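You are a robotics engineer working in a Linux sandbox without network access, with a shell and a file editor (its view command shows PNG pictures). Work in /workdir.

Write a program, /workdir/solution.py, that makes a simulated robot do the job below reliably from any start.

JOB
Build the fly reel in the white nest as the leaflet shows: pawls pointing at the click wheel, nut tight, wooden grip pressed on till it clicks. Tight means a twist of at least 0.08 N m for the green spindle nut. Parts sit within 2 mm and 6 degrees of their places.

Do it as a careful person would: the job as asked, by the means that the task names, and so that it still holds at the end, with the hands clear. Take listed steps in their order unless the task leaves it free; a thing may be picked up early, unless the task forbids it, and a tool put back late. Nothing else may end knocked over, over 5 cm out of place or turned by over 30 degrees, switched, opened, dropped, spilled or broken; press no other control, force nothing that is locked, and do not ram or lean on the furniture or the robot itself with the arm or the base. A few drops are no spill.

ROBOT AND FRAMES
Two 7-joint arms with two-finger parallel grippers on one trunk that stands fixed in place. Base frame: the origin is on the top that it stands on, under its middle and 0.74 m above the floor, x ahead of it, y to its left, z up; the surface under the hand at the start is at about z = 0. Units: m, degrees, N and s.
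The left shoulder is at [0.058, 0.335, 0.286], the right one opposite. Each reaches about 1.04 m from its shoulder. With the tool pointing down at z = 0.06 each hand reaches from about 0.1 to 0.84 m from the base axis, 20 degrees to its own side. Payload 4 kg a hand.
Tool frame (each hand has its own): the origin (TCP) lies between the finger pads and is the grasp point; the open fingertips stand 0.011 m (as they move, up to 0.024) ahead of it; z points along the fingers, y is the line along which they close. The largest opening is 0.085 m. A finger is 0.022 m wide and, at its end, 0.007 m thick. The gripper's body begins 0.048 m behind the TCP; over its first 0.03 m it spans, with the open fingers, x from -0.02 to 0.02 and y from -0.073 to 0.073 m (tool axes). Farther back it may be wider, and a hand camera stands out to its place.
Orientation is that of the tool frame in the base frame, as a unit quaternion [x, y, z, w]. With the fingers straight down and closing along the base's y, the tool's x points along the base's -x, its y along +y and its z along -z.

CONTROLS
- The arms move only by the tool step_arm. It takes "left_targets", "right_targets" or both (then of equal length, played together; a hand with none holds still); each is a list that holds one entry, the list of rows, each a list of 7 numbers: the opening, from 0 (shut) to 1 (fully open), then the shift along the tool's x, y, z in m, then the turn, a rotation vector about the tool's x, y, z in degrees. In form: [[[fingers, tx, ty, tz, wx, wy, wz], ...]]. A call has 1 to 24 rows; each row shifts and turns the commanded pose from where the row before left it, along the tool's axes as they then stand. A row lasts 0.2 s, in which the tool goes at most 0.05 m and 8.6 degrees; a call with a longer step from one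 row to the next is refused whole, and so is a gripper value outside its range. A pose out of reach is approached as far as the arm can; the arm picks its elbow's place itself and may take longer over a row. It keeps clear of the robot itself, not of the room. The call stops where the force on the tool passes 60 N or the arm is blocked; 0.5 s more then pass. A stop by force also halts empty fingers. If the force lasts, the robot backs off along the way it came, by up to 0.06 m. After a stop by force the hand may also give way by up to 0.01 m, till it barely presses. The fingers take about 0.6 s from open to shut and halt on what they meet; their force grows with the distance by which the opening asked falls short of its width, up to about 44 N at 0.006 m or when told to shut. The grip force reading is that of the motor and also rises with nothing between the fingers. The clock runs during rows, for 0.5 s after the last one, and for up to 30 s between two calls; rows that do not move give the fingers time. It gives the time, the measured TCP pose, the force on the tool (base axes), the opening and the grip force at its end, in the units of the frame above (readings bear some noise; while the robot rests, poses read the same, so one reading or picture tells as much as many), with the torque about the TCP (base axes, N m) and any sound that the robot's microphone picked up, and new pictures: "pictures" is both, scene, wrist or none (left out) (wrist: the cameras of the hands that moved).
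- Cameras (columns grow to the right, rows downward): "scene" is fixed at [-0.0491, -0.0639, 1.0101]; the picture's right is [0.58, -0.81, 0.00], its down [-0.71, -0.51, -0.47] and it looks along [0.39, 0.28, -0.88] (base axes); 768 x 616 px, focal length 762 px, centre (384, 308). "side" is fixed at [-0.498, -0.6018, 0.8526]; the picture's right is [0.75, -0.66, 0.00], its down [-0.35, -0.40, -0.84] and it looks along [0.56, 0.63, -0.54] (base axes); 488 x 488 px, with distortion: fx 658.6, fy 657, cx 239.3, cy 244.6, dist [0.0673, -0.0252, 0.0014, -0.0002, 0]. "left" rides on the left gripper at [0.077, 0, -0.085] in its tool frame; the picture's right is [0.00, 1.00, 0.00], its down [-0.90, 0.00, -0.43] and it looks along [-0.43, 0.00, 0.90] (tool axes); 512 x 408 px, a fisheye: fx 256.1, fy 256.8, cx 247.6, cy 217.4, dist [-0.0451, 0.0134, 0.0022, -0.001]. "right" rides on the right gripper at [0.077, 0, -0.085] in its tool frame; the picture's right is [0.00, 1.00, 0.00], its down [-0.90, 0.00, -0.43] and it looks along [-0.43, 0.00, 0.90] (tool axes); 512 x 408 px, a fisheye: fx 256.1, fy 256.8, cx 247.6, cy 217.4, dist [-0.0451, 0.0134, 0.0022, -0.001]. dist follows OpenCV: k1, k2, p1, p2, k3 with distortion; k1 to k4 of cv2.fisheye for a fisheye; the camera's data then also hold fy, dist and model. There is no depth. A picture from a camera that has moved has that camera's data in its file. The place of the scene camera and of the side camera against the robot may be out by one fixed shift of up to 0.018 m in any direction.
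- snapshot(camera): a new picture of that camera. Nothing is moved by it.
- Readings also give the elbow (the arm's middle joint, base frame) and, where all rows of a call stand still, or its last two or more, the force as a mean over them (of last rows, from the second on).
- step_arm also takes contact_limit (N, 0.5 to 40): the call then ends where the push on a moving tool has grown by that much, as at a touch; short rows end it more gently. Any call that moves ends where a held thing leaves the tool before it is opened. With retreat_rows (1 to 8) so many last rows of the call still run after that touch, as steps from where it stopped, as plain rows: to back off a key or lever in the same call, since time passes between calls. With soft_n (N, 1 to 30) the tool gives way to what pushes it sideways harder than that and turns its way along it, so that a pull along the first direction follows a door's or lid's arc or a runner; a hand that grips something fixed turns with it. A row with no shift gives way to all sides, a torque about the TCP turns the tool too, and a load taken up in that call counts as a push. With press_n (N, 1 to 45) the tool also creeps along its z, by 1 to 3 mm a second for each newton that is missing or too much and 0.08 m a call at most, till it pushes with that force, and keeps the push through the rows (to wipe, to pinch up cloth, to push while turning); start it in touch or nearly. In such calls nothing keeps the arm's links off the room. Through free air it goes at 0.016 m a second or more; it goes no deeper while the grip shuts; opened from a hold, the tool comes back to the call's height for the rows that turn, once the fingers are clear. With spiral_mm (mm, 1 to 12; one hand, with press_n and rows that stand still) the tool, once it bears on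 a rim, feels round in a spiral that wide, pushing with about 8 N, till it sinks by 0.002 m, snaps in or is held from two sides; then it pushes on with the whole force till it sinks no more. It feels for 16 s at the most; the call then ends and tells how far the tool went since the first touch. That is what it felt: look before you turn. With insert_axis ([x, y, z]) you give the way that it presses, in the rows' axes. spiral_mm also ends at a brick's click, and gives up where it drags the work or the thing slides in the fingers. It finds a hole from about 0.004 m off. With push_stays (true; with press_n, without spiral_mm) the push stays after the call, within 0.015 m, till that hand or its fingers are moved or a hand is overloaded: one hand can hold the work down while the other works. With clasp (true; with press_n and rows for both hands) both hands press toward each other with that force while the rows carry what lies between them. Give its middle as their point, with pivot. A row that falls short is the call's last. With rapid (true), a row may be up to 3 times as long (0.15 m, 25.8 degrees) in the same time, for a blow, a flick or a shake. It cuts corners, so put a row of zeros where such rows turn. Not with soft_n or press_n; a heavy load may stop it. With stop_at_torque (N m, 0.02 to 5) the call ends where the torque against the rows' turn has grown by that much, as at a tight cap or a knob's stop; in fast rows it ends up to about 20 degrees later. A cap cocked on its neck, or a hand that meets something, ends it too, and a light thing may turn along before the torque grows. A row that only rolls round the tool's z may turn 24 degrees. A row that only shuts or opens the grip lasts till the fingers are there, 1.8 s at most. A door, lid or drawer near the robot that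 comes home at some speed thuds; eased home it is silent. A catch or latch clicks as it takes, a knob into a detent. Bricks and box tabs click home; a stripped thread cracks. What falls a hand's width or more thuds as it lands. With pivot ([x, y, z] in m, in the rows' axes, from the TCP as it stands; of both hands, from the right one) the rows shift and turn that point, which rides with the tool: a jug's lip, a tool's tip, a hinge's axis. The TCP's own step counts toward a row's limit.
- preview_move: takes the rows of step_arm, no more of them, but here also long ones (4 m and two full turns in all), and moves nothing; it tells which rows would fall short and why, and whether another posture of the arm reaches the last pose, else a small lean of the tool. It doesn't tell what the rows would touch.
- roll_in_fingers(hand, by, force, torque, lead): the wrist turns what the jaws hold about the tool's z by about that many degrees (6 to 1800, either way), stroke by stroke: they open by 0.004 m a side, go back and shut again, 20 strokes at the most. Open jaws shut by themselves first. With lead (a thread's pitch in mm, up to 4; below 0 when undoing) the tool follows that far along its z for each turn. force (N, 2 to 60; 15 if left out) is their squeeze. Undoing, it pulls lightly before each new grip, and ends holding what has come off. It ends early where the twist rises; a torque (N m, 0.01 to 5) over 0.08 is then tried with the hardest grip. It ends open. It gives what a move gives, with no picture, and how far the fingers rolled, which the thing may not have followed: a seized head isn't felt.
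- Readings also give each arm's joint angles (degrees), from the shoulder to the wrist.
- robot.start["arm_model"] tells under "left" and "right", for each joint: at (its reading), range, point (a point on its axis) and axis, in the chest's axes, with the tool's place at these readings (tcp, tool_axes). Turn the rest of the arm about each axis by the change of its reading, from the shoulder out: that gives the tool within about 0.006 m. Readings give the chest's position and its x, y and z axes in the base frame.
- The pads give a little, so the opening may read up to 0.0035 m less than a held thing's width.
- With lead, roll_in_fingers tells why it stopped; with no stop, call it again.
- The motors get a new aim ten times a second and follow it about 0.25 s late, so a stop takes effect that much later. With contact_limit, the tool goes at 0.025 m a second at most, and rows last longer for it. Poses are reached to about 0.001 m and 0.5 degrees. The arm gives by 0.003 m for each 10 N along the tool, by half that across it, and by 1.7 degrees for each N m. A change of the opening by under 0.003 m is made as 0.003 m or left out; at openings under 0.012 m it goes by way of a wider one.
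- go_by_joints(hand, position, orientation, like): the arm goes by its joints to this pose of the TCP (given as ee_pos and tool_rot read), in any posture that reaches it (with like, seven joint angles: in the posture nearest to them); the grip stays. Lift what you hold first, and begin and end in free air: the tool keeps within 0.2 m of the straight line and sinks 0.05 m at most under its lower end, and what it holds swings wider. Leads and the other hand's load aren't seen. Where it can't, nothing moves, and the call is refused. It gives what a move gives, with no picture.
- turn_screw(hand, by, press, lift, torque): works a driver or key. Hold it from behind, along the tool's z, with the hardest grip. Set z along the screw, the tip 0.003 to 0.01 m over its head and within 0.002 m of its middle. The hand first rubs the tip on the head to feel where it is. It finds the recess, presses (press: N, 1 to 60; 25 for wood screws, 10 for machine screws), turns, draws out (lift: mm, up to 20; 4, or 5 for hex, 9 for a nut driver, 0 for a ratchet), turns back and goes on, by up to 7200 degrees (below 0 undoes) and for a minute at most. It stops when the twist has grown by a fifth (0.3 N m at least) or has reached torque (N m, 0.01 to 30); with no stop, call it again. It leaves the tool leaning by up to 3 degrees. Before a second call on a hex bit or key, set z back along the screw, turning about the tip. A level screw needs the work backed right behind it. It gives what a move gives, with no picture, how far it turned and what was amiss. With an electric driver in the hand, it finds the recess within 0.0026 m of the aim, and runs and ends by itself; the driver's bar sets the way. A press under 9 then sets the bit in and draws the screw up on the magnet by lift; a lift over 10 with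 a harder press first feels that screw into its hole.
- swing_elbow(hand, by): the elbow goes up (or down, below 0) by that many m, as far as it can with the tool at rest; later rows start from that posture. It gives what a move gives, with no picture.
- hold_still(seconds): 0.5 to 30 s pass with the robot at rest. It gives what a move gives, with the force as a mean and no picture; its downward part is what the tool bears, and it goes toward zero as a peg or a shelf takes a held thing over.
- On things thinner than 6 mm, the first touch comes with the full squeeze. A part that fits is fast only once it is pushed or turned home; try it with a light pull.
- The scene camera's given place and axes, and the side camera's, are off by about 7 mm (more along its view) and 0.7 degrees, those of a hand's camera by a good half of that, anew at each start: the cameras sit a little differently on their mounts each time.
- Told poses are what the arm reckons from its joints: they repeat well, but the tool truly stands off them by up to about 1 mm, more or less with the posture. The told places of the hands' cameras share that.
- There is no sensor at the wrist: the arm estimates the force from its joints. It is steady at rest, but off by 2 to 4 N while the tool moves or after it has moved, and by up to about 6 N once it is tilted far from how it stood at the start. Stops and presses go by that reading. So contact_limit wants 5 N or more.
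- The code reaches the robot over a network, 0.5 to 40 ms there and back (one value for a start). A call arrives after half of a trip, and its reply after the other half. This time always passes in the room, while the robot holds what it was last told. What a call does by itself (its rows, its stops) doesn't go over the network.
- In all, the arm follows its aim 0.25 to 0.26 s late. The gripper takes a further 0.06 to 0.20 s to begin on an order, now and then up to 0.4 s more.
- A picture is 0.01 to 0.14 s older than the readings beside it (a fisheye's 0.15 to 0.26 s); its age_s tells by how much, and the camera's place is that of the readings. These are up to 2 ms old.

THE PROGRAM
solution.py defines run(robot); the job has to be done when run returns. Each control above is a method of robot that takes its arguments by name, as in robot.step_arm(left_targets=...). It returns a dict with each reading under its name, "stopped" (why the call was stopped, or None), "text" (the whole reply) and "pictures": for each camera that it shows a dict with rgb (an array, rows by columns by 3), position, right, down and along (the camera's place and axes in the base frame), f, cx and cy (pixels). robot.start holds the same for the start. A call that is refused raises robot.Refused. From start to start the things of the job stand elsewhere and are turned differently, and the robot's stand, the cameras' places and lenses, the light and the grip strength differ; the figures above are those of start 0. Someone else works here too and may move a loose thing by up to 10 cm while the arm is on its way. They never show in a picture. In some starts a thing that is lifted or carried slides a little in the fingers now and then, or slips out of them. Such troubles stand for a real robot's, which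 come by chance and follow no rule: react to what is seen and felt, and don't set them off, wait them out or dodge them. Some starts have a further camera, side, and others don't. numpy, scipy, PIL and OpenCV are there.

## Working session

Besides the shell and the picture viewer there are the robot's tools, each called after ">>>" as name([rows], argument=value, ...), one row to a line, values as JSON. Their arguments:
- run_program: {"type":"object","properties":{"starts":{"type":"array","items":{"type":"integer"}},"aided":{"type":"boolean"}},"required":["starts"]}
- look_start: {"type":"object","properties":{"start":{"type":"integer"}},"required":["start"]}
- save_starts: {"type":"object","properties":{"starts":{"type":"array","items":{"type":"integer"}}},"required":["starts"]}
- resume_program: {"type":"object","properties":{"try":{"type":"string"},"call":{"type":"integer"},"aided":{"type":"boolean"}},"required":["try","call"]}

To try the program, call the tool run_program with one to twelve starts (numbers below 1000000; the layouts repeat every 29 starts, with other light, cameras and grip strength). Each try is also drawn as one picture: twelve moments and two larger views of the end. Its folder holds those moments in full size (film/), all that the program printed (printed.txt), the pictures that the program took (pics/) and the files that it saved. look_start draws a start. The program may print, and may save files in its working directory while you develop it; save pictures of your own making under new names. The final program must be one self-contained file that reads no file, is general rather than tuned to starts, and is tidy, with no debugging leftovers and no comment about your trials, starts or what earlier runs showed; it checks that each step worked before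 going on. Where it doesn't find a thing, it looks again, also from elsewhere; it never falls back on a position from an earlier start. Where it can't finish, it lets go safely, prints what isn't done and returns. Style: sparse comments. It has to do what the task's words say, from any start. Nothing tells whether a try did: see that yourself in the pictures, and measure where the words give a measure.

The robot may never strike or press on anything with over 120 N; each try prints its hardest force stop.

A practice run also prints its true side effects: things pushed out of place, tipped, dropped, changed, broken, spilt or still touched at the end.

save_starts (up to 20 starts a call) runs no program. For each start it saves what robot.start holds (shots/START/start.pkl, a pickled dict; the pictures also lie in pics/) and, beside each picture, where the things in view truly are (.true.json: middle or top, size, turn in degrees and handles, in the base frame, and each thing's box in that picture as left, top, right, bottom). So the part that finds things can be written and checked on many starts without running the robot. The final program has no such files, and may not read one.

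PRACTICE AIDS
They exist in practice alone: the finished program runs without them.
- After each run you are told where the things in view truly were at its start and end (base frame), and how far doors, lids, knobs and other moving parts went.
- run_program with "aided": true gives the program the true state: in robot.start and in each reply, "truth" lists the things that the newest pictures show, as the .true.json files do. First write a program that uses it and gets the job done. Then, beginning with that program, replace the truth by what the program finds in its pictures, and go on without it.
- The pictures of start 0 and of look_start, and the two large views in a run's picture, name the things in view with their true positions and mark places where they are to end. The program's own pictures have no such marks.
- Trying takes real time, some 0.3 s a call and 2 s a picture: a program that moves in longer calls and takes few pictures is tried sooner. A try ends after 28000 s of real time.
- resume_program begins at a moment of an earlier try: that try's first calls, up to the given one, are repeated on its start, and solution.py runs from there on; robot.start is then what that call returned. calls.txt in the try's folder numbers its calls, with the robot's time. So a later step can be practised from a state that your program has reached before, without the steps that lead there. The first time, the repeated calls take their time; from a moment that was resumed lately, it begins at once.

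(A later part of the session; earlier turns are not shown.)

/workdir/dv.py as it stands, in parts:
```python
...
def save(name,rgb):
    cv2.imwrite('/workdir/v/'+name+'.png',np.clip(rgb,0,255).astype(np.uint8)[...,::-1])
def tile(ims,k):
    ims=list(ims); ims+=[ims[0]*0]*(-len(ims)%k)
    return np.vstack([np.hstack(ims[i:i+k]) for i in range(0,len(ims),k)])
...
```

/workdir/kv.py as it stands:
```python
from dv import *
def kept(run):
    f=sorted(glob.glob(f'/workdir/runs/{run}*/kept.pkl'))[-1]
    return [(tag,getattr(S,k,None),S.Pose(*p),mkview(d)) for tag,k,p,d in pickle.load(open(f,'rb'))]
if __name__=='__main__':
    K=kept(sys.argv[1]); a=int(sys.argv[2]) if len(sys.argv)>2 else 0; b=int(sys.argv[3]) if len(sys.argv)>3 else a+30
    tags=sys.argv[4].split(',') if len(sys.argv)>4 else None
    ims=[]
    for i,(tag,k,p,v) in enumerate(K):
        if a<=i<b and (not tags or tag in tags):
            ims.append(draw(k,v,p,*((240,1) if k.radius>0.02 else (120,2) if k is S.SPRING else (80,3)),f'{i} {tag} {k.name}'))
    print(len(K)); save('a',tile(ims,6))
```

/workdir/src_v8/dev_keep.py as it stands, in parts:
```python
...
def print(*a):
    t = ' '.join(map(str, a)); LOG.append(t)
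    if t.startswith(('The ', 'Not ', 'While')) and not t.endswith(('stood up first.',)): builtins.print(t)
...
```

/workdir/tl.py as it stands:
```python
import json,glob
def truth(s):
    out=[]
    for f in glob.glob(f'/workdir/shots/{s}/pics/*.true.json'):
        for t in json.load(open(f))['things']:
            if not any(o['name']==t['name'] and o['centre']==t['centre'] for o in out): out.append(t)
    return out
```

>>> run_program(starts=[107,108,109,110,111,112,113,114,115], aided=true)

```text
start 107: the program ran to its end; ended at 759 s after 314 calls; force stops 0; side effects: none; picture: runs/065_start107/film.png
truly, at the start (base frame, m): fly reel frame middle [0.355, 0.31, 0.031], turned -176.0 degrees; bronze click wheel middle [0.199, 0.038, 0.004], turned 80.0 degrees; red pawl middle [0.139, 0.002, 0.004], turned -44.0 degrees; pawl spring middle [0.142, 0.152, 0.004], turned -152.0 degrees; small spool bearing middle [0.436, 0.143, 0.004], turned -65.0 degrees; red pawl middle [0.036, -0.083, 0.004], turned 61.0 degrees; pawl spring middle [0.375, 0.207, 0.004], turned -34.0 degrees; small spool bearing middle [0.46, 0.048, 0.004], turned -110.0 degrees; brass bearing spacer middle [0.197, 0.33, 0.007], turned 114.0 degrees; fly reel spool middle [0.366, -0.126, 0.02], turned 40.0 degrees; green spindle nut middle [0.216, 0.187, 0.007], turned -63.0 degrees; wooden grip middle [0.235, -0.034, 0.007], turned 122.0 degrees; care kit leaflet middle [0.551, 0.64, 0.133], turned -92.0 degrees; fly reel leaflet middle [0.593, 0.078, 0.133], turned -92.0 degrees; care kit case middle [0.291, 0.602, 0.012], turned -92.0 degrees; knurled rotor nut middle [0.354, -0.26, 0.007], turned -92.0 degrees
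truly, at the end (base frame, m): fly reel frame middle [0.331, 0.086, 0.037], turned -91.0 degrees; bronze click wheel middle [0.323, 0.086, 0.015], turned 109.0 degrees; red pawl middle [0.322, 0.066, 0.014], turned -89.0 degrees; pawl spring middle [0.328, 0.117, 0.014], turned 89.0 degrees; small spool bearing middle [0.323, 0.087, 0.023], turned -63.0 degrees; red pawl middle [0.324, 0.107, 0.014], turned 89.0 degrees; pawl spring middle [0.318, 0.056, 0.014], turned -91.0 degrees; small spool bearing middle [0.323, 0.087, 0.045], turned -82.0 degrees; brass bearing spacer middle [0.323, 0.086, 0.034], turned 98.0 degrees; fly reel spool middle [0.323, 0.086, 0.041], turned -92.0 degrees; green spindle nut middle [0.323, 0.086, 0.066], turned -74.0 degrees; wooden grip middle [0.322, 0.048, 0.061], turned 115.0 degrees; gear brush middle [0.111, 0.784, 0.045], turned -92.0 degrees; green cleaner flask middle [0.112, 0.84, 0.04], turned -92.0 degrees; yellow grease jar middle [0.109, 0.725, 0.021], turned -92.0 degrees; pink swab carton middle [0.107, 0.65, 0.031], turned -92.0 degrees
The pawl once more: it had to be moved first.
The fly reel is built.
The verdict: 11 seen; frame z 0.037 tilt 0 odd: []

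start 108: the program ran to its end; ended at 724 s after 297 calls; force stops 0; side effects: none; picture: runs/065_start108/film.png
truly, at the start (base frame, m): fly reel frame middle [0.394, 0.43, 0.031], turned 151.0 degrees; bronze click wheel middle [0.167, -0.003, 0.004], turned 32.0 degrees; red pawl middle [0.341, 0.082, 0.004], turned -21.0 degrees; pawl spring middle [0.452, 0.157, 0.004], turned -171.0 degrees; small spool bearing middle [0.17, 0.422, 0.004], turned -125.0 degrees; red pawl middle [0.095, -0.007, 0.004], turned 22.0 degrees; pawl spring middle [0.222, 0.067, 0.004], turned 172.0 degrees; small spool bearing middle [0.285, 0.358, 0.004], turned -8.0 degrees; brass bearing spacer middle [0.265, -0.004, 0.007], turned -121.0 degrees; fly reel spool middle [0.401, -0.024, 0.02], turned 110.0 degrees; green spindle nut middle [0.201, 0.128, 0.007], turned 4.0 degrees; wooden grip middle [0.244, 0.159, 0.007], turned 17.0 degrees; knurled rotor nut middle [0.365, -0.157, 0.007], turned -91.0 degrees; rusty bearing middle [0.295, -0.156, 0.006], turned -91.0 degrees; fly reel leaflet middle [0.602, 0.186, 0.133], turned -91.0 degrees; winged drag nut middle [0.415, -0.207, 0.01], turned -91.0 degrees
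truly, at the end (base frame, m): fly reel frame middle [0.337, 0.188, 0.037], turned -90.0 degrees; bronze click wheel middle [0.329, 0.188, 0.015], turned 77.0 degrees; red pawl middle [0.329, 0.168, 0.014], turned -90.0 degrees; pawl spring middle [0.326, 0.158, 0.014], turned -90.0 degrees; small spool bearing middle [0.329, 0.188, 0.045], turned 176.0 degrees; red pawl middle [0.329, 0.21, 0.014], turned 91.0 degrees; pawl spring middle [0.333, 0.22, 0.014], turned 91.0 degrees; small spool bearing middle [0.329, 0.188, 0.023], turned -38.0 degrees; brass bearing spacer middle [0.329, 0.189, 0.034], turned -90.0 degrees; fly reel spool middle [0.329, 0.188, 0.041], turned -89.0 degrees; green spindle nut middle [0.329, 0.188, 0.066], turned 54.0 degrees; wooden grip middle [0.33, 0.15, 0.061], turned 31.0 degrees; gear brush middle [0.105, 0.882, 0.045], turned -91.0 degrees; pink swab carton middle [0.104, 0.748, 0.031], turned -91.0 degrees; yellow grease jar middle [0.104, 0.823, 0.021], turned -91.0 degrees; green cleaner flask middle [0.105, 0.938, 0.04], turned -91.0 degrees
The bearing once more: it had to be moved first.
The bearing once more: it had to be moved first.
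The fly reel is built.
The verdict: 11 seen; frame z 0.037 tilt 0 odd: []

start 109: the program ran to its end; ended at 1374 s after 525 calls; force stops 0; side effects: none; picture: runs/065_start109/film.png
truly, at the start (base frame, m): fly reel frame middle [0.396, 0.308, 0.031], turned 50.0 degrees; bronze click wheel middle [0.295, 0.003, 0.004], turned -64.0 degrees; red pawl middle [0.372, 0.017, 0.004], turned 116.0 degrees; pawl spring middle [0.149, -0.129, 0.004], turned 170.0 degrees; small spool bearing middle [0.497, 0.265, 0.004], turned -41.0 degrees; red pawl middle [0.393, -0.117, 0.004], turned -84.0 degrees; pawl spring middle [0.347, -0.036, 0.004], turned -178.0 degrees; small spool bearing middle [0.162, 0.304, 0.004], turned -90.0 degrees; brass bearing spacer middle [0.258, 0.208, 0.007], turned 132.0 degrees; fly reel spool middle [0.132, 0.145, 0.02], turned -154.0 degrees; green spindle nut middle [0.264, 0.282, 0.007], turned 3.0 degrees; wooden grip middle [0.272, 0.154, 0.007], turned -49.0 degrees; fly reel leaflet middle [0.62, 0.145, 0.133], turned -96.0 degrees; knurled rotor nut middle [0.366, -0.206, 0.007], turned -95.0 degrees; rusty bearing middle [0.296, -0.2, 0.006], turned -95.0 degrees; care kit leaflet middle [0.617, 0.681, 0.133], turned -95.0 degrees
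truly, at the end (base frame, m): fly reel frame middle [0.364, 0.141, 0.037], turned -96.0 degrees; bronze click wheel middle [0.356, 0.142, 0.015], turned -56.0 degrees; red pawl middle [0.358, 0.163, 0.014], turned 85.0 degrees; pawl spring middle [0.349, 0.112, 0.014], turned -97.0 degrees; small spool bearing middle [0.356, 0.142, 0.023], turned -63.0 degrees; red pawl middle [0.354, 0.121, 0.014], turned -96.0 degrees; pawl spring middle [0.363, 0.173, 0.014], turned 84.0 degrees; small spool bearing middle [0.356, 0.142, 0.045], turned -111.0 degrees; brass bearing spacer middle [0.356, 0.142, 0.034], turned 113.0 degrees; fly reel spool middle [0.356, 0.142, 0.041], turned -96.0 degrees; green spindle nut middle [0.356, 0.142, 0.066], turned -20.0 degrees; wooden grip middle [0.352, 0.104, 0.062], turned -49.0 degrees; gear brush middle [0.186, 0.85, 0.045], turned -95.0 degrees; orange wax stick middle [0.257, 0.864, 0.028], turned -95.0 degrees; yellow grease jar middle [0.181, 0.792, 0.021], turned -95.0 degrees; green cleaner flask middle [0.191, 0.906, 0.04], turned -95.0 degrees
The spring once more: it slipped out of the fingers.
The spring once more: it slipped out of the fingers.
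The spring once more: the fingers did not get it.
The spring once more: it lay elsewhere.
The spring once more: the fingers did not get it.
The spring once more: it lay elsewhere.
The spring once more: the fingers did not get it.
The spring once more: it lay elsewhere.
The spring once more: the fingers did not get it.
The spring once more: it could not be gripped.
The spring once more: the fingers did not get it.
The spring once more: it lay elsewhere.
The spring once more: the fingers did not get it.
The spring once more: it lay elsewhere.
The bearing once more: it had to be moved first.
The grip once more: it had to be moved first.
The fly reel is built.
The verdict: 11 seen; frame z 0.037 tilt 0 odd: []

start 110: the program ran to its end; ended at 803 s after 316 calls; force stops 0; side effects: none; picture: runs/065_start110/film.png
truly, at the start (base frame, m): fly reel frame middle [0.195, 0.287, 0.031], turned -106.0 degrees; bronze click wheel middle [0.233, -0.055, 0.004], turned 40.0 degrees; red pawl middle [0.094, -0.028, 0.004], turned -138.0 degrees; pawl spring middle [0.15, 0.056, 0.004], turned 78.0 degrees; small spool bearing middle [0.407, 0.173, 0.004], turned -119.0 degrees; red pawl middle [0.239, -0.195, 0.004], turned 96.0 degrees; pawl spring middle [0.442, 0.08, 0.004], turned -177.0 degrees; small spool bearing middle [0.427, 0.305, 0.004], turned -111.0 degrees; brass bearing spacer middle [0.188, 0.016, 0.007], turned 124.0 degrees; fly reel spool middle [0.346, -0.099, 0.02], turned 124.0 degrees; green spindle nut middle [0.128, 0.149, 0.007], turned -132.0 degrees; wooden grip middle [0.201, 0.173, 0.013], turned -63.0 degrees; fly reel leaflet middle [0.576, 0.086, 0.133], turned -91.0 degrees; care kit leaflet middle [0.532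, 0.658, 0.133], turned -92.0 degrees; knurled rotor nut middle [0.334, -0.242, 0.007], turned -92.0 degrees; rusty bearing middle [0.264, -0.241, 0.006], turned -92.0 degrees
truly, at the end (base frame, m): fly reel frame middle [0.311, 0.103, 0.037], turned -91.0 degrees; bronze click wheel middle [0.303, 0.104, 0.015], turned 53.0 degrees; red pawl middle [0.303, 0.125, 0.014], turned 90.0 degrees; pawl spring middle [0.307, 0.134, 0.014], turned 90.0 degrees; small spool bearing middle [0.303, 0.104, 0.023], turned -135.0 degrees; red pawl middle [0.303, 0.083, 0.014], turned -90.0 degrees; pawl spring middle [0.299, 0.073, 0.014], turned -92.0 degrees; small spool bearing middle [0.303, 0.103, 0.045], turned 173.0 degrees; brass bearing spacer middle [0.303, 0.103, 0.034], turned 152.0 degrees; fly reel spool middle [0.303, 0.103, 0.041], turned -92.0 degrees; green spindle nut middle [0.303, 0.104, 0.066], turned -143.0 degrees; wooden grip middle [0.301, 0.065, 0.061], turned -81.0 degrees; orange wax stick middle [0.162, 0.819, 0.028], turned -92.0 degrees; gear brush middle [0.092, 0.801, 0.045], turned -92.0 degrees; green cleaner flask middle [0.093, 0.857, 0.04], turned -92.0 degrees; yellow grease jar middle [0.09, 0.742, 0.021], turned -92.0 degrees
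The pawl once more: it had to be moved first.
The pawl once more: it slid in the fingers.
The spring once more: it had to be moved first.
The fly reel is built.
The verdict: 11 seen; frame z 0.037 tilt 0 odd: []

start 111: the program ran to its end; ended at 745 s after 313 calls; force stops 0; side effects: none; picture: runs/065_start111/film.png
truly, at the start (base frame, m): fly reel frame middle [0.467, 0.229, 0.031], turned 8.0 degrees; bronze click wheel middle [0.244, 0.024, 0.004], turned 173.0 degrees; red pawl middle [0.116, 0.053, 0.004], turned -112.0 degrees; pawl spring middle [0.182, 0.116, 0.004], turned 165.0 degrees; small spool bearing middle [0.495, 0.329, 0.004], turned 115.0 degrees; red pawl middle [0.246, -0.194, 0.004], turned -159.0 degrees; pawl spring middle [0.312, -0.105, 0.004], turned -141.0 degrees; small spool bearing middle [0.199, -0.066, 0.004], turned 175.0 degrees; brass bearing spacer middle [0.278, 0.216, 0.007], turned 102.0 degrees; fly reel spool middle [0.406, -0.075, 0.02], turned 179.0 degrees; green spindle nut middle [0.346, 0.219, 0.007], turned -97.0 degrees; wooden grip middle [0.305, 0.021, 0.007], turned 160.0 degrees; fly reel leaflet middle [0.645, 0.07, 0.133], turned -97.0 degrees; care kit leaflet middle [0.651, 0.633, 0.133], turned -97.0 degrees; knurled rotor nut middle [0.372, -0.245, 0.007], turned -97.0 degrees; care kit case middle [0.389, 0.619, 0.012], turned -97.0 degrees
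truly, at the end (base frame, m): fly reel frame middle [0.38, 0.101, 0.037], turned -96.0 degrees; bronze click wheel middle [0.372, 0.102, 0.015], turned -162.0 degrees; red pawl middle [0.369, 0.081, 0.014], turned -92.0 degrees; pawl spring middle [0.365, 0.071, 0.014], turned -96.0 degrees; small spool bearing middle [0.372, 0.101, 0.045], turned 80.0 degrees; red pawl middle [0.374, 0.123, 0.014], turned 84.0 degrees; pawl spring middle [0.378, 0.132, 0.014], turned 84.0 degrees; small spool bearing middle [0.372, 0.102, 0.023], turned -146.0 degrees; brass bearing spacer middle [0.372, 0.102, 0.034], turned 97.0 degrees; fly reel spool middle [0.372, 0.101, 0.041], turned -96.0 degrees; green spindle nut middle [0.372, 0.102, 0.066], turned -120.0 degrees; wooden grip middle [0.368, 0.063, 0.061], turned -170.0 degrees; gear brush middle [0.226, 0.816, 0.045], turned -97.0 degrees; green cleaner flask middle [0.233, 0.872, 0.04], turned -97.0 degrees; orange wax stick middle [0.298, 0.828, 0.028], turned -97.0 degrees; yellow grease jar middle [0.219, 0.758, 0.021], turned -97.0 degrees
The grip once more: it had to be moved first.
The fly reel is built.
The verdict: 11 seen; frame z 0.037 tilt 0 odd: [('red pawl', np.float64(0.3), 4.0, 0)]

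start 112: the program ran to its end; ended at 1225 s after 485 calls; force stops 0; side effects: none; picture: runs/065_start112/film.png
truly, at the start (base frame, m): fly reel frame middle [0.279, 0.595, 0.031], turned -95.0 degrees; bronze click wheel middle [0.135, 0.272, 0.004], turned 71.0 degrees; red pawl middle [0.111, 0.139, 0.004], turned 175.0 degrees; pawl spring middle [0.248, 0.055, 0.004], turned 159.0 degrees; small spool bearing middle [0.274, 0.423, 0.004], turned 156.0 degrees; red pawl middle [0.127, 0.101, 0.004], turned -142.0 degrees; pawl spring middle [0.015, 0.192, 0.004], turned -38.0 degrees; small spool bearing middle [0.378, 0.425, 0.004], turned 176.0 degrees; brass bearing spacer middle [0.167, 0.545, 0.007], turned -148.0 degrees; fly reel spool middle [0.365, 0.143, 0.02], turned -77.0 degrees; green spindle nut middle [0.188, 0.263, 0.007], turned 177.0 degrees; wooden grip middle [0.191, 0.459, 0.007], turned -66.0 degrees; knurled rotor nut middle [0.306, -0.007, 0.007], turned -90.0 degrees; winged drag nut middle [0.356, -0.058, 0.01], turned -90.0 degrees; bearing retainer middle [0.286, -0.067, 0.005], turned -90.0 degrees; rusty bearing middle [0.236, -0.007, 0.006], turned -90.0 degrees
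truly, at the end (base frame, m): fly reel frame middle [0.277, 0.339, 0.037], turned -91.0 degrees; bronze click wheel middle [0.269, 0.339, 0.015], turned 70.0 degrees; pawl spring middle [0.265, 0.308, 0.014], turned -90.0 degrees; small spool bearing middle [0.269, 0.339, 0.045], turned 95.0 degrees; pawl spring middle [0.274, 0.37, 0.014], turned 90.0 degrees; small spool bearing middle [0.269, 0.339, 0.023], turned 161.0 degrees; brass bearing spacer middle [0.269, 0.339, 0.034], turned 152.0 degrees; fly reel spool middle [0.269, 0.339, 0.041], turned -89.0 degrees; green spindle nut middle [0.269, 0.339, 0.066], turned -178.0 degrees; wooden grip middle [0.27, 0.301, 0.061], turned -107.0 degrees; care kit case middle [0.228, 0.853, 0.012], turned -90.0 degrees; white oiler middle [0.042, 0.829, 0.04], turned -90.0 degrees; bearing tube middle [0.042, 0.776, 0.029], turned -90.0 degrees; care kit leaflet middle [0.487, 0.896, 0.133], turned -90.0 degrees; pink swab carton middle [0.043, 0.897, 0.031], turned -90.0 degrees; purple disc box middle [0.042, 0.72, 0.022], turned -90.0 degrees
The click wheel once more: it had to be moved first.
The spring once more: it had to be moved first.
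The spring once more: it had to be moved first.
The spring once more: it had to be moved first.
The spring once more: it had to be moved first.
The spring once more: it seemed to lie out of reach.
The spring once more: the fingers did not get it.
The spring once more: it had to be moved first.
The bearing once more: it had to be moved first.
The bearing once more: it had to be moved first.
The spacer once more: it had to be moved first.
The grip once more: it had to be moved first.
The fly reel is built.
The verdict: 11 seen; frame z 0.037 tilt 0 odd: [('wooden grip', np.float64(1.7), 0, 1)]

start 113: the program ran to its end; ended at 781 s after 312 calls; force stops 0; side effects: none; picture: runs/065_start113/film.png
truly, at the start (base frame, m): fly reel frame middle [0.404, 0.31, 0.031], turned 5.0 degrees; bronze click wheel middle [0.322, -0.056, 0.004], turned 122.0 degrees; red pawl middle [0.259, -0.127, 0.004], turned -153.0 degrees; pawl spring middle [0.181, 0.194, 0.004], turned -172.0 degrees; small spool bearing middle [0.283, 0.287, 0.004], turned 10.0 degrees; red pawl middle [0.313, -0.187, 0.004], turned -126.0 degrees; pawl spring middle [0.273, -0.075, 0.004], turned 174.0 degrees; small spool bearing middle [0.244, -0.007, 0.004], turned 119.0 degrees; brass bearing spacer middle [0.419, -0.034, 0.007], turned 131.0 degrees; fly reel spool middle [0.443, -0.123, 0.02], turned -83.0 degrees; green spindle nut middle [0.236, 0.15, 0.007], turned -44.0 degrees; wooden grip middle [0.264, 0.088, 0.007], turned -67.0 degrees; fly reel leaflet middle [0.614, 0.119, 0.133], turned -85.0 degrees; knurled rotor nut middle [0.409, -0.244, 0.007], turned -85.0 degrees; rusty bearing middle [0.339, -0.25, 0.006], turned -85.0 degrees; bearing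 retainer middle [0.393, -0.305, 0.005], turned -85.0 degrees
truly, at the end (base frame, m): fly reel frame middle [0.35, 0.098, 0.037], turned -85.0 degrees; bronze click wheel middle [0.342, 0.097, 0.015], turned 142.0 degrees; red pawl middle [0.343, 0.076, 0.014], turned -84.0 degrees; pawl spring middle [0.342, 0.128, 0.014], turned 96.0 degrees; small spool bearing middle [0.342, 0.097, 0.045], turned 0.0 degrees; red pawl middle [0.34, 0.118, 0.014], turned 93.0 degrees; pawl spring middle [0.341, 0.066, 0.014], turned -85.0 degrees; small spool bearing middle [0.341, 0.097, 0.023], turned 109.0 degrees; brass bearing spacer middle [0.341, 0.097, 0.034], turned 154.0 degrees; fly reel spool middle [0.342, 0.097, 0.042], turned -84.0 degrees; green spindle nut middle [0.342, 0.097, 0.066], turned -43.0 degrees; wooden grip middle [0.345, 0.059, 0.061], turned -101.0 degrees; orange wax stick middle [0.125, 0.794, 0.028], turned -85.0 degrees; gear brush middle [0.057, 0.768, 0.045], turned -85.0 degrees; green cleaner flask middle [0.052, 0.824, 0.04], turned -85.0 degrees; yellow grease jar middle [0.062, 0.709, 0.021], turned -85.0 degrees
The grip once more: it had to be moved first.
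The fly reel is built.
The verdict: 11 seen; frame z 0.037 tilt 0 odd: []

start 114: the program ran to its end; ended at 872 s after 354 calls; force stops 0; side effects: none; picture: runs/065_start114/film.png
truly, at the start (base frame, m): fly reel frame middle [0.355, 0.239, 0.031], turned 65.0 degrees; bronze click wheel middle [0.249, -0.032, 0.004], turned -133.0 degrees; red pawl middle [0.19, -0.071, 0.004], turned 150.0 degrees; pawl spring middle [0.199, 0.156, 0.004], turned -150.0 degrees; small spool bearing middle [0.146, 0.326, 0.004], turned 32.0 degrees; red pawl middle [0.088, -0.14, 0.004], turned -140.0 degrees; pawl spring middle [0.161, -0.119, 0.004], turned 150.0 degrees; small spool bearing middle [0.118, -0.01, 0.004], turned 101.0 degrees; brass bearing spacer middle [0.096, 0.261, 0.007], turned -68.0 degrees; fly reel spool middle [0.357, -0.137, 0.02], turned -76.0 degrees; green spindle nut middle [0.237, 0.226, 0.007], turned -27.0 degrees; wooden grip middle [0.094, 0.14, 0.007], turned 120.0 degrees; fly reel leaflet middle [0.558, 0.067, 0.133], turned -89.0 degrees; knurled rotor nut middle [0.327, -0.253, 0.007], turned -90.0 degrees; winged drag nut middle [0.377, -0.303, 0.01], turned -90.0 degrees; rusty bearing middle [0.257, -0.253, 0.006], turned -90.0 degrees
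truly, at the end (base frame, m): fly reel frame middle [0.296, 0.093, 0.037], turned -90.0 degrees; bronze click wheel middle [0.288, 0.093, 0.015], turned -118.0 degrees; red pawl middle [0.288, 0.072, 0.014], turned -90.0 degrees; pawl spring middle [0.284, 0.062, 0.014], turned -90.0 degrees; small spool bearing middle [0.288, 0.093, 0.045], turned -43.0 degrees; red pawl middle [0.288, 0.114, 0.014], turned 92.0 degrees; pawl spring middle [0.292, 0.124, 0.014], turned 90.0 degrees; small spool bearing middle [0.288, 0.093, 0.023], turned 147.0 degrees; brass bearing spacer middle [0.288, 0.093, 0.034], turned -83.0 degrees; fly reel spool middle [0.288, 0.093, 0.041], turned -88.0 degrees; green spindle nut middle [0.288, 0.093, 0.066], turned -36.0 degrees; wooden grip middle [0.29, 0.054, 0.061], turned 105.0 degrees; orange wax stick middle [0.129, 0.804, 0.028], turned -90.0 degrees; gear brush middle [0.059, 0.785, 0.045], turned -90.0 degrees; yellow grease jar middle [0.059, 0.726, 0.021], turned -90.0 degrees; pink swab carton middle [0.059, 0.651, 0.031], turned -90.0 degrees
The frame once more: it met the pegs.
The spacer once more: it had to be moved first.
The bearing once more: it had to be moved first.
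The fly reel is built.
The verdict: 11 seen; frame z 0.037 tilt 0 odd: [('wooden grip', np.float64(2.2), 0, 1)]

start 115: the program ran to its end; ended at 334 s after 111 calls; force stops 0; side effects: none; picture: runs/065_start115/film.png
truly, at the start (base frame, m): fly reel frame middle [0.291, 0.275, 0.031], turned 68.0 degrees; bronze click wheel middle [0.13, -0.027, 0.004], turned 19.0 degrees; red pawl middle [0.177, -0.04, 0.004], turned 42.0 degrees; pawl spring middle [0.074, 0.125, 0.004], turned 22.0 degrees; small spool bearing middle [0.164, 0.202, 0.004], turned 61.0 degrees; red pawl middle [0.163, -0.208, 0.004], turned -155.0 degrees; pawl spring middle [0.392, 0.011, 0.004], turned 122.0 degrees; small spool bearing middle [0.285, 0.013, 0.004], turned 166.0 degrees; brass bearing spacer middle [0.124, -0.124, 0.007], turned 67.0 degrees; fly reel spool middle [0.303, -0.14, 0.02], turned 73.0 degrees; green spindle nut middle [0.067, 0.046, 0.007], turned -88.0 degrees; wooden grip middle [0.167, 0.03, 0.007], turned -138.0 degrees; fly reel leaflet middle [0.515, 0.131, 0.133], turned -83.0 degrees; knurled rotor nut middle [0.324, -0.239, 0.007], turned -83.0 degrees; winged drag nut middle [0.38, -0.283, 0.01], turned -83.0 degrees; care kit leaflet middle [0.39, 0.68, 0.133], turned -83.0 degrees
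truly, at the end (base frame, m): fly reel frame middle [0.318, 0.212, 0.034], turned -49.0 degrees; bronze click wheel middle [0.13, -0.027, 0.004], turned 19.0 degrees; red pawl middle [0.177, -0.04, 0.004], turned 42.0 degrees; pawl spring middle [0.074, 0.125, 0.004], turned 22.0 degrees; small spool bearing middle [0.164, 0.202, 0.004], turned 61.0 degrees; red pawl middle [0.163, -0.208, 0.004], turned -155.0 degrees; pawl spring middle [0.392, 0.011, 0.004], turned 122.0 degrees; small spool bearing middle [0.285, 0.013, 0.004], turned 166.0 degrees; brass bearing spacer middle [0.124, -0.124, 0.007], turned 67.0 degrees; fly reel spool middle [0.303, -0.14, 0.02], turned 73.0 degrees; green spindle nut middle [0.067, 0.046, 0.007], turned -88.0 degrees; wooden grip middle [0.167, 0.03, 0.007], turned -138.0 degrees; care kit leaflet middle [0.39, 0.68, 0.133], turned -83.0 degrees; orange wax stick middle [0.0, 0.787, 0.028], turned -83.0 degrees; scrap tray middle [0.226, -0.556, 0.011], turned -83.0 degrees; care kit case middle [0.138, 0.605, 0.012], turned -83.0 degrees
The frame once more: it slipped out of the fingers.
Not done: no frame is to be seen. Still to fit: frame, click wheel, pawl, pawl, spring, spring, bearing, spacer, bearing, spool, nut, grip
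The verdict: 11 seen; frame z 0.031 tilt 0 odd: [('bronze click wheel', np.float64(343.4), 0, 0), ('red pawl', np.float64(313.8), 26.0, 0), ('pawl spring', np.float64(241.0), 46.0, 0), ('small spool bearing', np.float64(152.7), 0, 0), ('red pawl', np.float64(477.8), 43.0, 0), ('pawl spring', np.float64(257.9), 54.0, 0), ('small spool bearing', np.float64(260.0), 0, 0), ('brass bearing spacer', np.float64(433.6), 0, 0), ('fly reel spool', np.float64(412.6), 5.0, 0), ('green spindle nut', np.float64(328.8), 0, 0), ('wooden grip', np.float64(318.0), 0, 86)]
```

```bash
cd /workdir && grep -v "preview\|push" runs/065_start115*/log.txt | cut -c1-200 | head -20; python3 - <<'E'
from kv import *
K=kept('065_start115')
print([(t) for t,*_ in K])
E
ls runs/065_start115/pics | wc -l; ls runs/065_start115/pics | grep png | tail -24 | tr '\n' ' '; cat dv.py | head -60
```

```text
== state 0 frame call 3
right fix [0.83 1.61 3.02] [0.   0.25 0.29] nest [0.25 0.1  0.  ] 6.929284937869 0.195654269257085 6
   unwound [-59.1, 27.2, 19.6, 63.9, -8.6, 90.3, -38.3]
left fix [0.99 0.77 0.04] [-0.14  0.04 -0.29] nest [0.24 0.1  0.  ] 6.907856720115234 0.24999385494627124 6
stock 12 / 12 [('fram', 298, 273, 0, 0.52), ('spoo', 303, -139, 0, 0.89), ('clic', 129, -26, 0, 0.66), ('nut', 67, 47, 0, 0.6), ('spac', 124, -124, 0, 0.48), ('pawl', 179, -40, 0, 0.64), ('pawl', 162,
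plan frame left [54. 15.] [262.  15.] [-0.5  -1.86 59.22] 8 1.5 [  76.   25.   78.  116.  -11.   74. -132.]
  seen [-0.78 -0.95] -0.3 0.59
  seen [0.35 0.29] 0.0 0.53
  down [ 0.14 -0.47 -0.42] False [ 0.3 -0.5  0.7]
  closed 0.0076 0.44 [-0.07 -0.18  0.16] -0.2
   SHORT [241.73  97.72  90.06] [262.  15.] [308.3 213.8 133. ] [-75.  15.] [ 0.5 -1.3  0.2] [59.1, 20.8, 30.3, 124.1, 0.2, 48.2, 45.5] {'stopped': 'stopped in row 22 (left hand): the held thing left 
The frame once more: it slipped out of the fingers.
== state 1 frame call 56
   unwound [-58.1, 27.3, 21.1, 63.8, -9.2, 90.3, -37.8]
stock 11 / 12 [('spoo', 303, -139, 0, 0.86), ('clic', 130, -27, 0, 0.65), ('nut', 67, 47, 0, 0.6), ('spac', 124, -124, 0, 0.47), ('pawl', 179, -39, 0, 0.65), ('pawl', 161, -209, 0, 0.59), ('spri', 80,
stock 11 / 12 [('spoo', 303, -139, 0, 0.93), ('clic', 130, -27, 0, 0.65), ('nut', 67, 47, 0, 0.6), ('spac', 125, -124, 0, 0.6), ('pawl', 179, -38, 0, 0.7), ('pawl', 161, -209, 0, 0.59), ('spri', 80, 1
stock 11 / 12 [('spoo', 303, -139, 0, 0.93), ('clic', 130, -27, 0, 0.65), ('nut', 67, 47, 0, 0.6), ('spac', 125, -124, 0, 0.62), ('pawl', 179, -38, 0, 0.7), ('pawl', 161, -209, 0, 0.59), ('spri', 79, 
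Not done: no frame is to be seen. Still to fit: frame, click wheel, pawl, pawl, spring, spring, bearing, spacer, bearing, spool, nut, grip
The verdict: 11 seen; frame z 0.031 tilt 0 odd: [('bronze click wheel', np.float64(343.4), 0, 0), ('red pawl', np.float64(313.8), 26.0, 0), ('pawl spring', np.float64(241.0), 46.0, 0), ('small spool b
['take', 'take', 'closed']
88
056_left.png 059_left.png 062_left.png 066_left.png 067_left.png 071_left.png 077_left.png 080_left.png 090_right.png 092_right.png 094_right.png 096_right.png 099_right.png 102_right.png 104_right.png 106_right.png 116_left.png 118_left.png 123_left.png 125_left.png 132_right.png 135_right.png 137_right.png 139_right.png import sys, pickle, glob, os
sys.path.insert(0,'/workdir')
import numpy as np, cv2
np.set_printoptions(precision=4, suppress=True, linewidth=200)
from tl import truth
import types
S=types.ModuleType('S'); sys.modules['S']=S
for f in sorted(glob.glob('/workdir/src/[a-c]_*.py')):
    exec(compile(open(f).read(),f,'exec'),S.__dict__)
def mkview(d):
    v=S.View.__new__(S.View); v.__dict__.update(d)
    v.rgb=d['rgb'].astype(np.float32)*np.float32(d['gains'])
    for k in ('told','pose','hand'): setattr(v,k,S.Pose(*d[k]))
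    return v
def survey(s):
    f=sorted(glob.glob(f'/workdir/runs/*_start{s}/survey.pkl'))[-1]
    d=pickle.load(open(f,'rb'))
    return [mkview(v) for v in d['views']], S.placed(*d['nest'])
def save(name,rgb):
    cv2.imwrite('/workdir/v/'+name+'.png',np.clip(rgb,0,255).astype(np.uint8)[...,::-1])
def tile(ims,k):
    ims=list(ims); ims+=[ims[0]*0]*(-len(ims)%k)
    return np.vstack([np.hstack(ims[i:i+k]) for i in range(0,len(ims),k)])
FIX13={'left':np.r_[np.array([0.445,-0.842,1.51])/1000,np.radians([-0.109,-0.068,-0.227])],'right':np.r_[np.array([-1.479,-1.243,7.713])/1000,np.radians([0.184,0.579,-0.343])]}
def oldviews(run,tag):
    log=pickle.load(open(f'/workdir/runs/{run}/log.pkl','rb'))
    out=[]
    for side in ('left','right'):
        n=[e for e in log if e['side']==side and e['tag']=='nest']
        if not n: continue
        v=S.View(n[0]['pic'],FIX13[side],np.ones(3)); nest=S.find_nest(v)
        g=np.array([200,200,190.])/np.median(v.sample(nest@S.plan_grid(S.UP*0.005,0.04,0.004)),axis=(0,1))
        for e in log:
            if e['tag']==tag and e['side']==side:
                v=S.View(e['pic'],FIX13[side],g); v.hand=S.Pose(e.get('cp'),e.get('cR')); out.append(v)
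    return out
def draw(kind,v,pose,size=80,zoom=3,label=''):
    o=S.Outline(kind.pieces,v,pose); c=(o.uv.min(0)+o.uv.max(0))/2
    im=cv2.resize(cv2.getRectSubPix(v.rgb,(size,size),tuple(map(float,c))),None,fx=zoom,fy=zoom,interpolation=cv2.INTER_CUBIC)
    sup=o.support(np.zeros((1,4)))[0]
    for p,s in zip((o.uv-c+size/2)*zoom-0.5,sup):
        cv2.circle(im,tuple(np.round(p).astype(int).tolist()),0,(0,255,0) if s>0.3 else (255,255,0) if s>0 else (255,0,255),-1)
    im=np.clip(im,0,255).astype(np.uint8)
    cv2.putText(im,label,(2,12),0,0.42,(255,255,255),1)
    return im
KN={'fly reel frame':S.FRAME,'bronze click wheel':S.WHEEL,'red pawl':S.PAWL,'pawl spring':S.SPRING,'small spool bearing':S.BEARING,'brass bearing spacer':S.SPACER,'fly reel spool':S.SPOOL,'green spindle nut':S.NUT,'wooden grip':S.LYING_GRIP}
def tpose(t):
    c=S.at_height(t['centre'],0); y=t['yaw']; n=t['name']
    if n=='pawl spring': return S.placed(c-0.0183*S.toward(y+90),y+90)
    if n=='red pawl': return S.placed(c+0.002*S.toward(y),y+180)
    if n=='wooden grip': return S.placed(c,y+180)
    if n=='fly reel frame': return S.placed(c-0.008*S.toward(y+90),y+90)
    return S.placed(c,y)
```

```bash
cd /workdir && python3 - <<'E'
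from dv import *
ims=[cv2.imread(f'runs/065_start115/pics/{n}.png')[...,::-1] for n in ('077_left','080_left','116_left','118_left','123_left','094_right')]
save('a',tile(ims,3))
E
```

```text
(no output)
```

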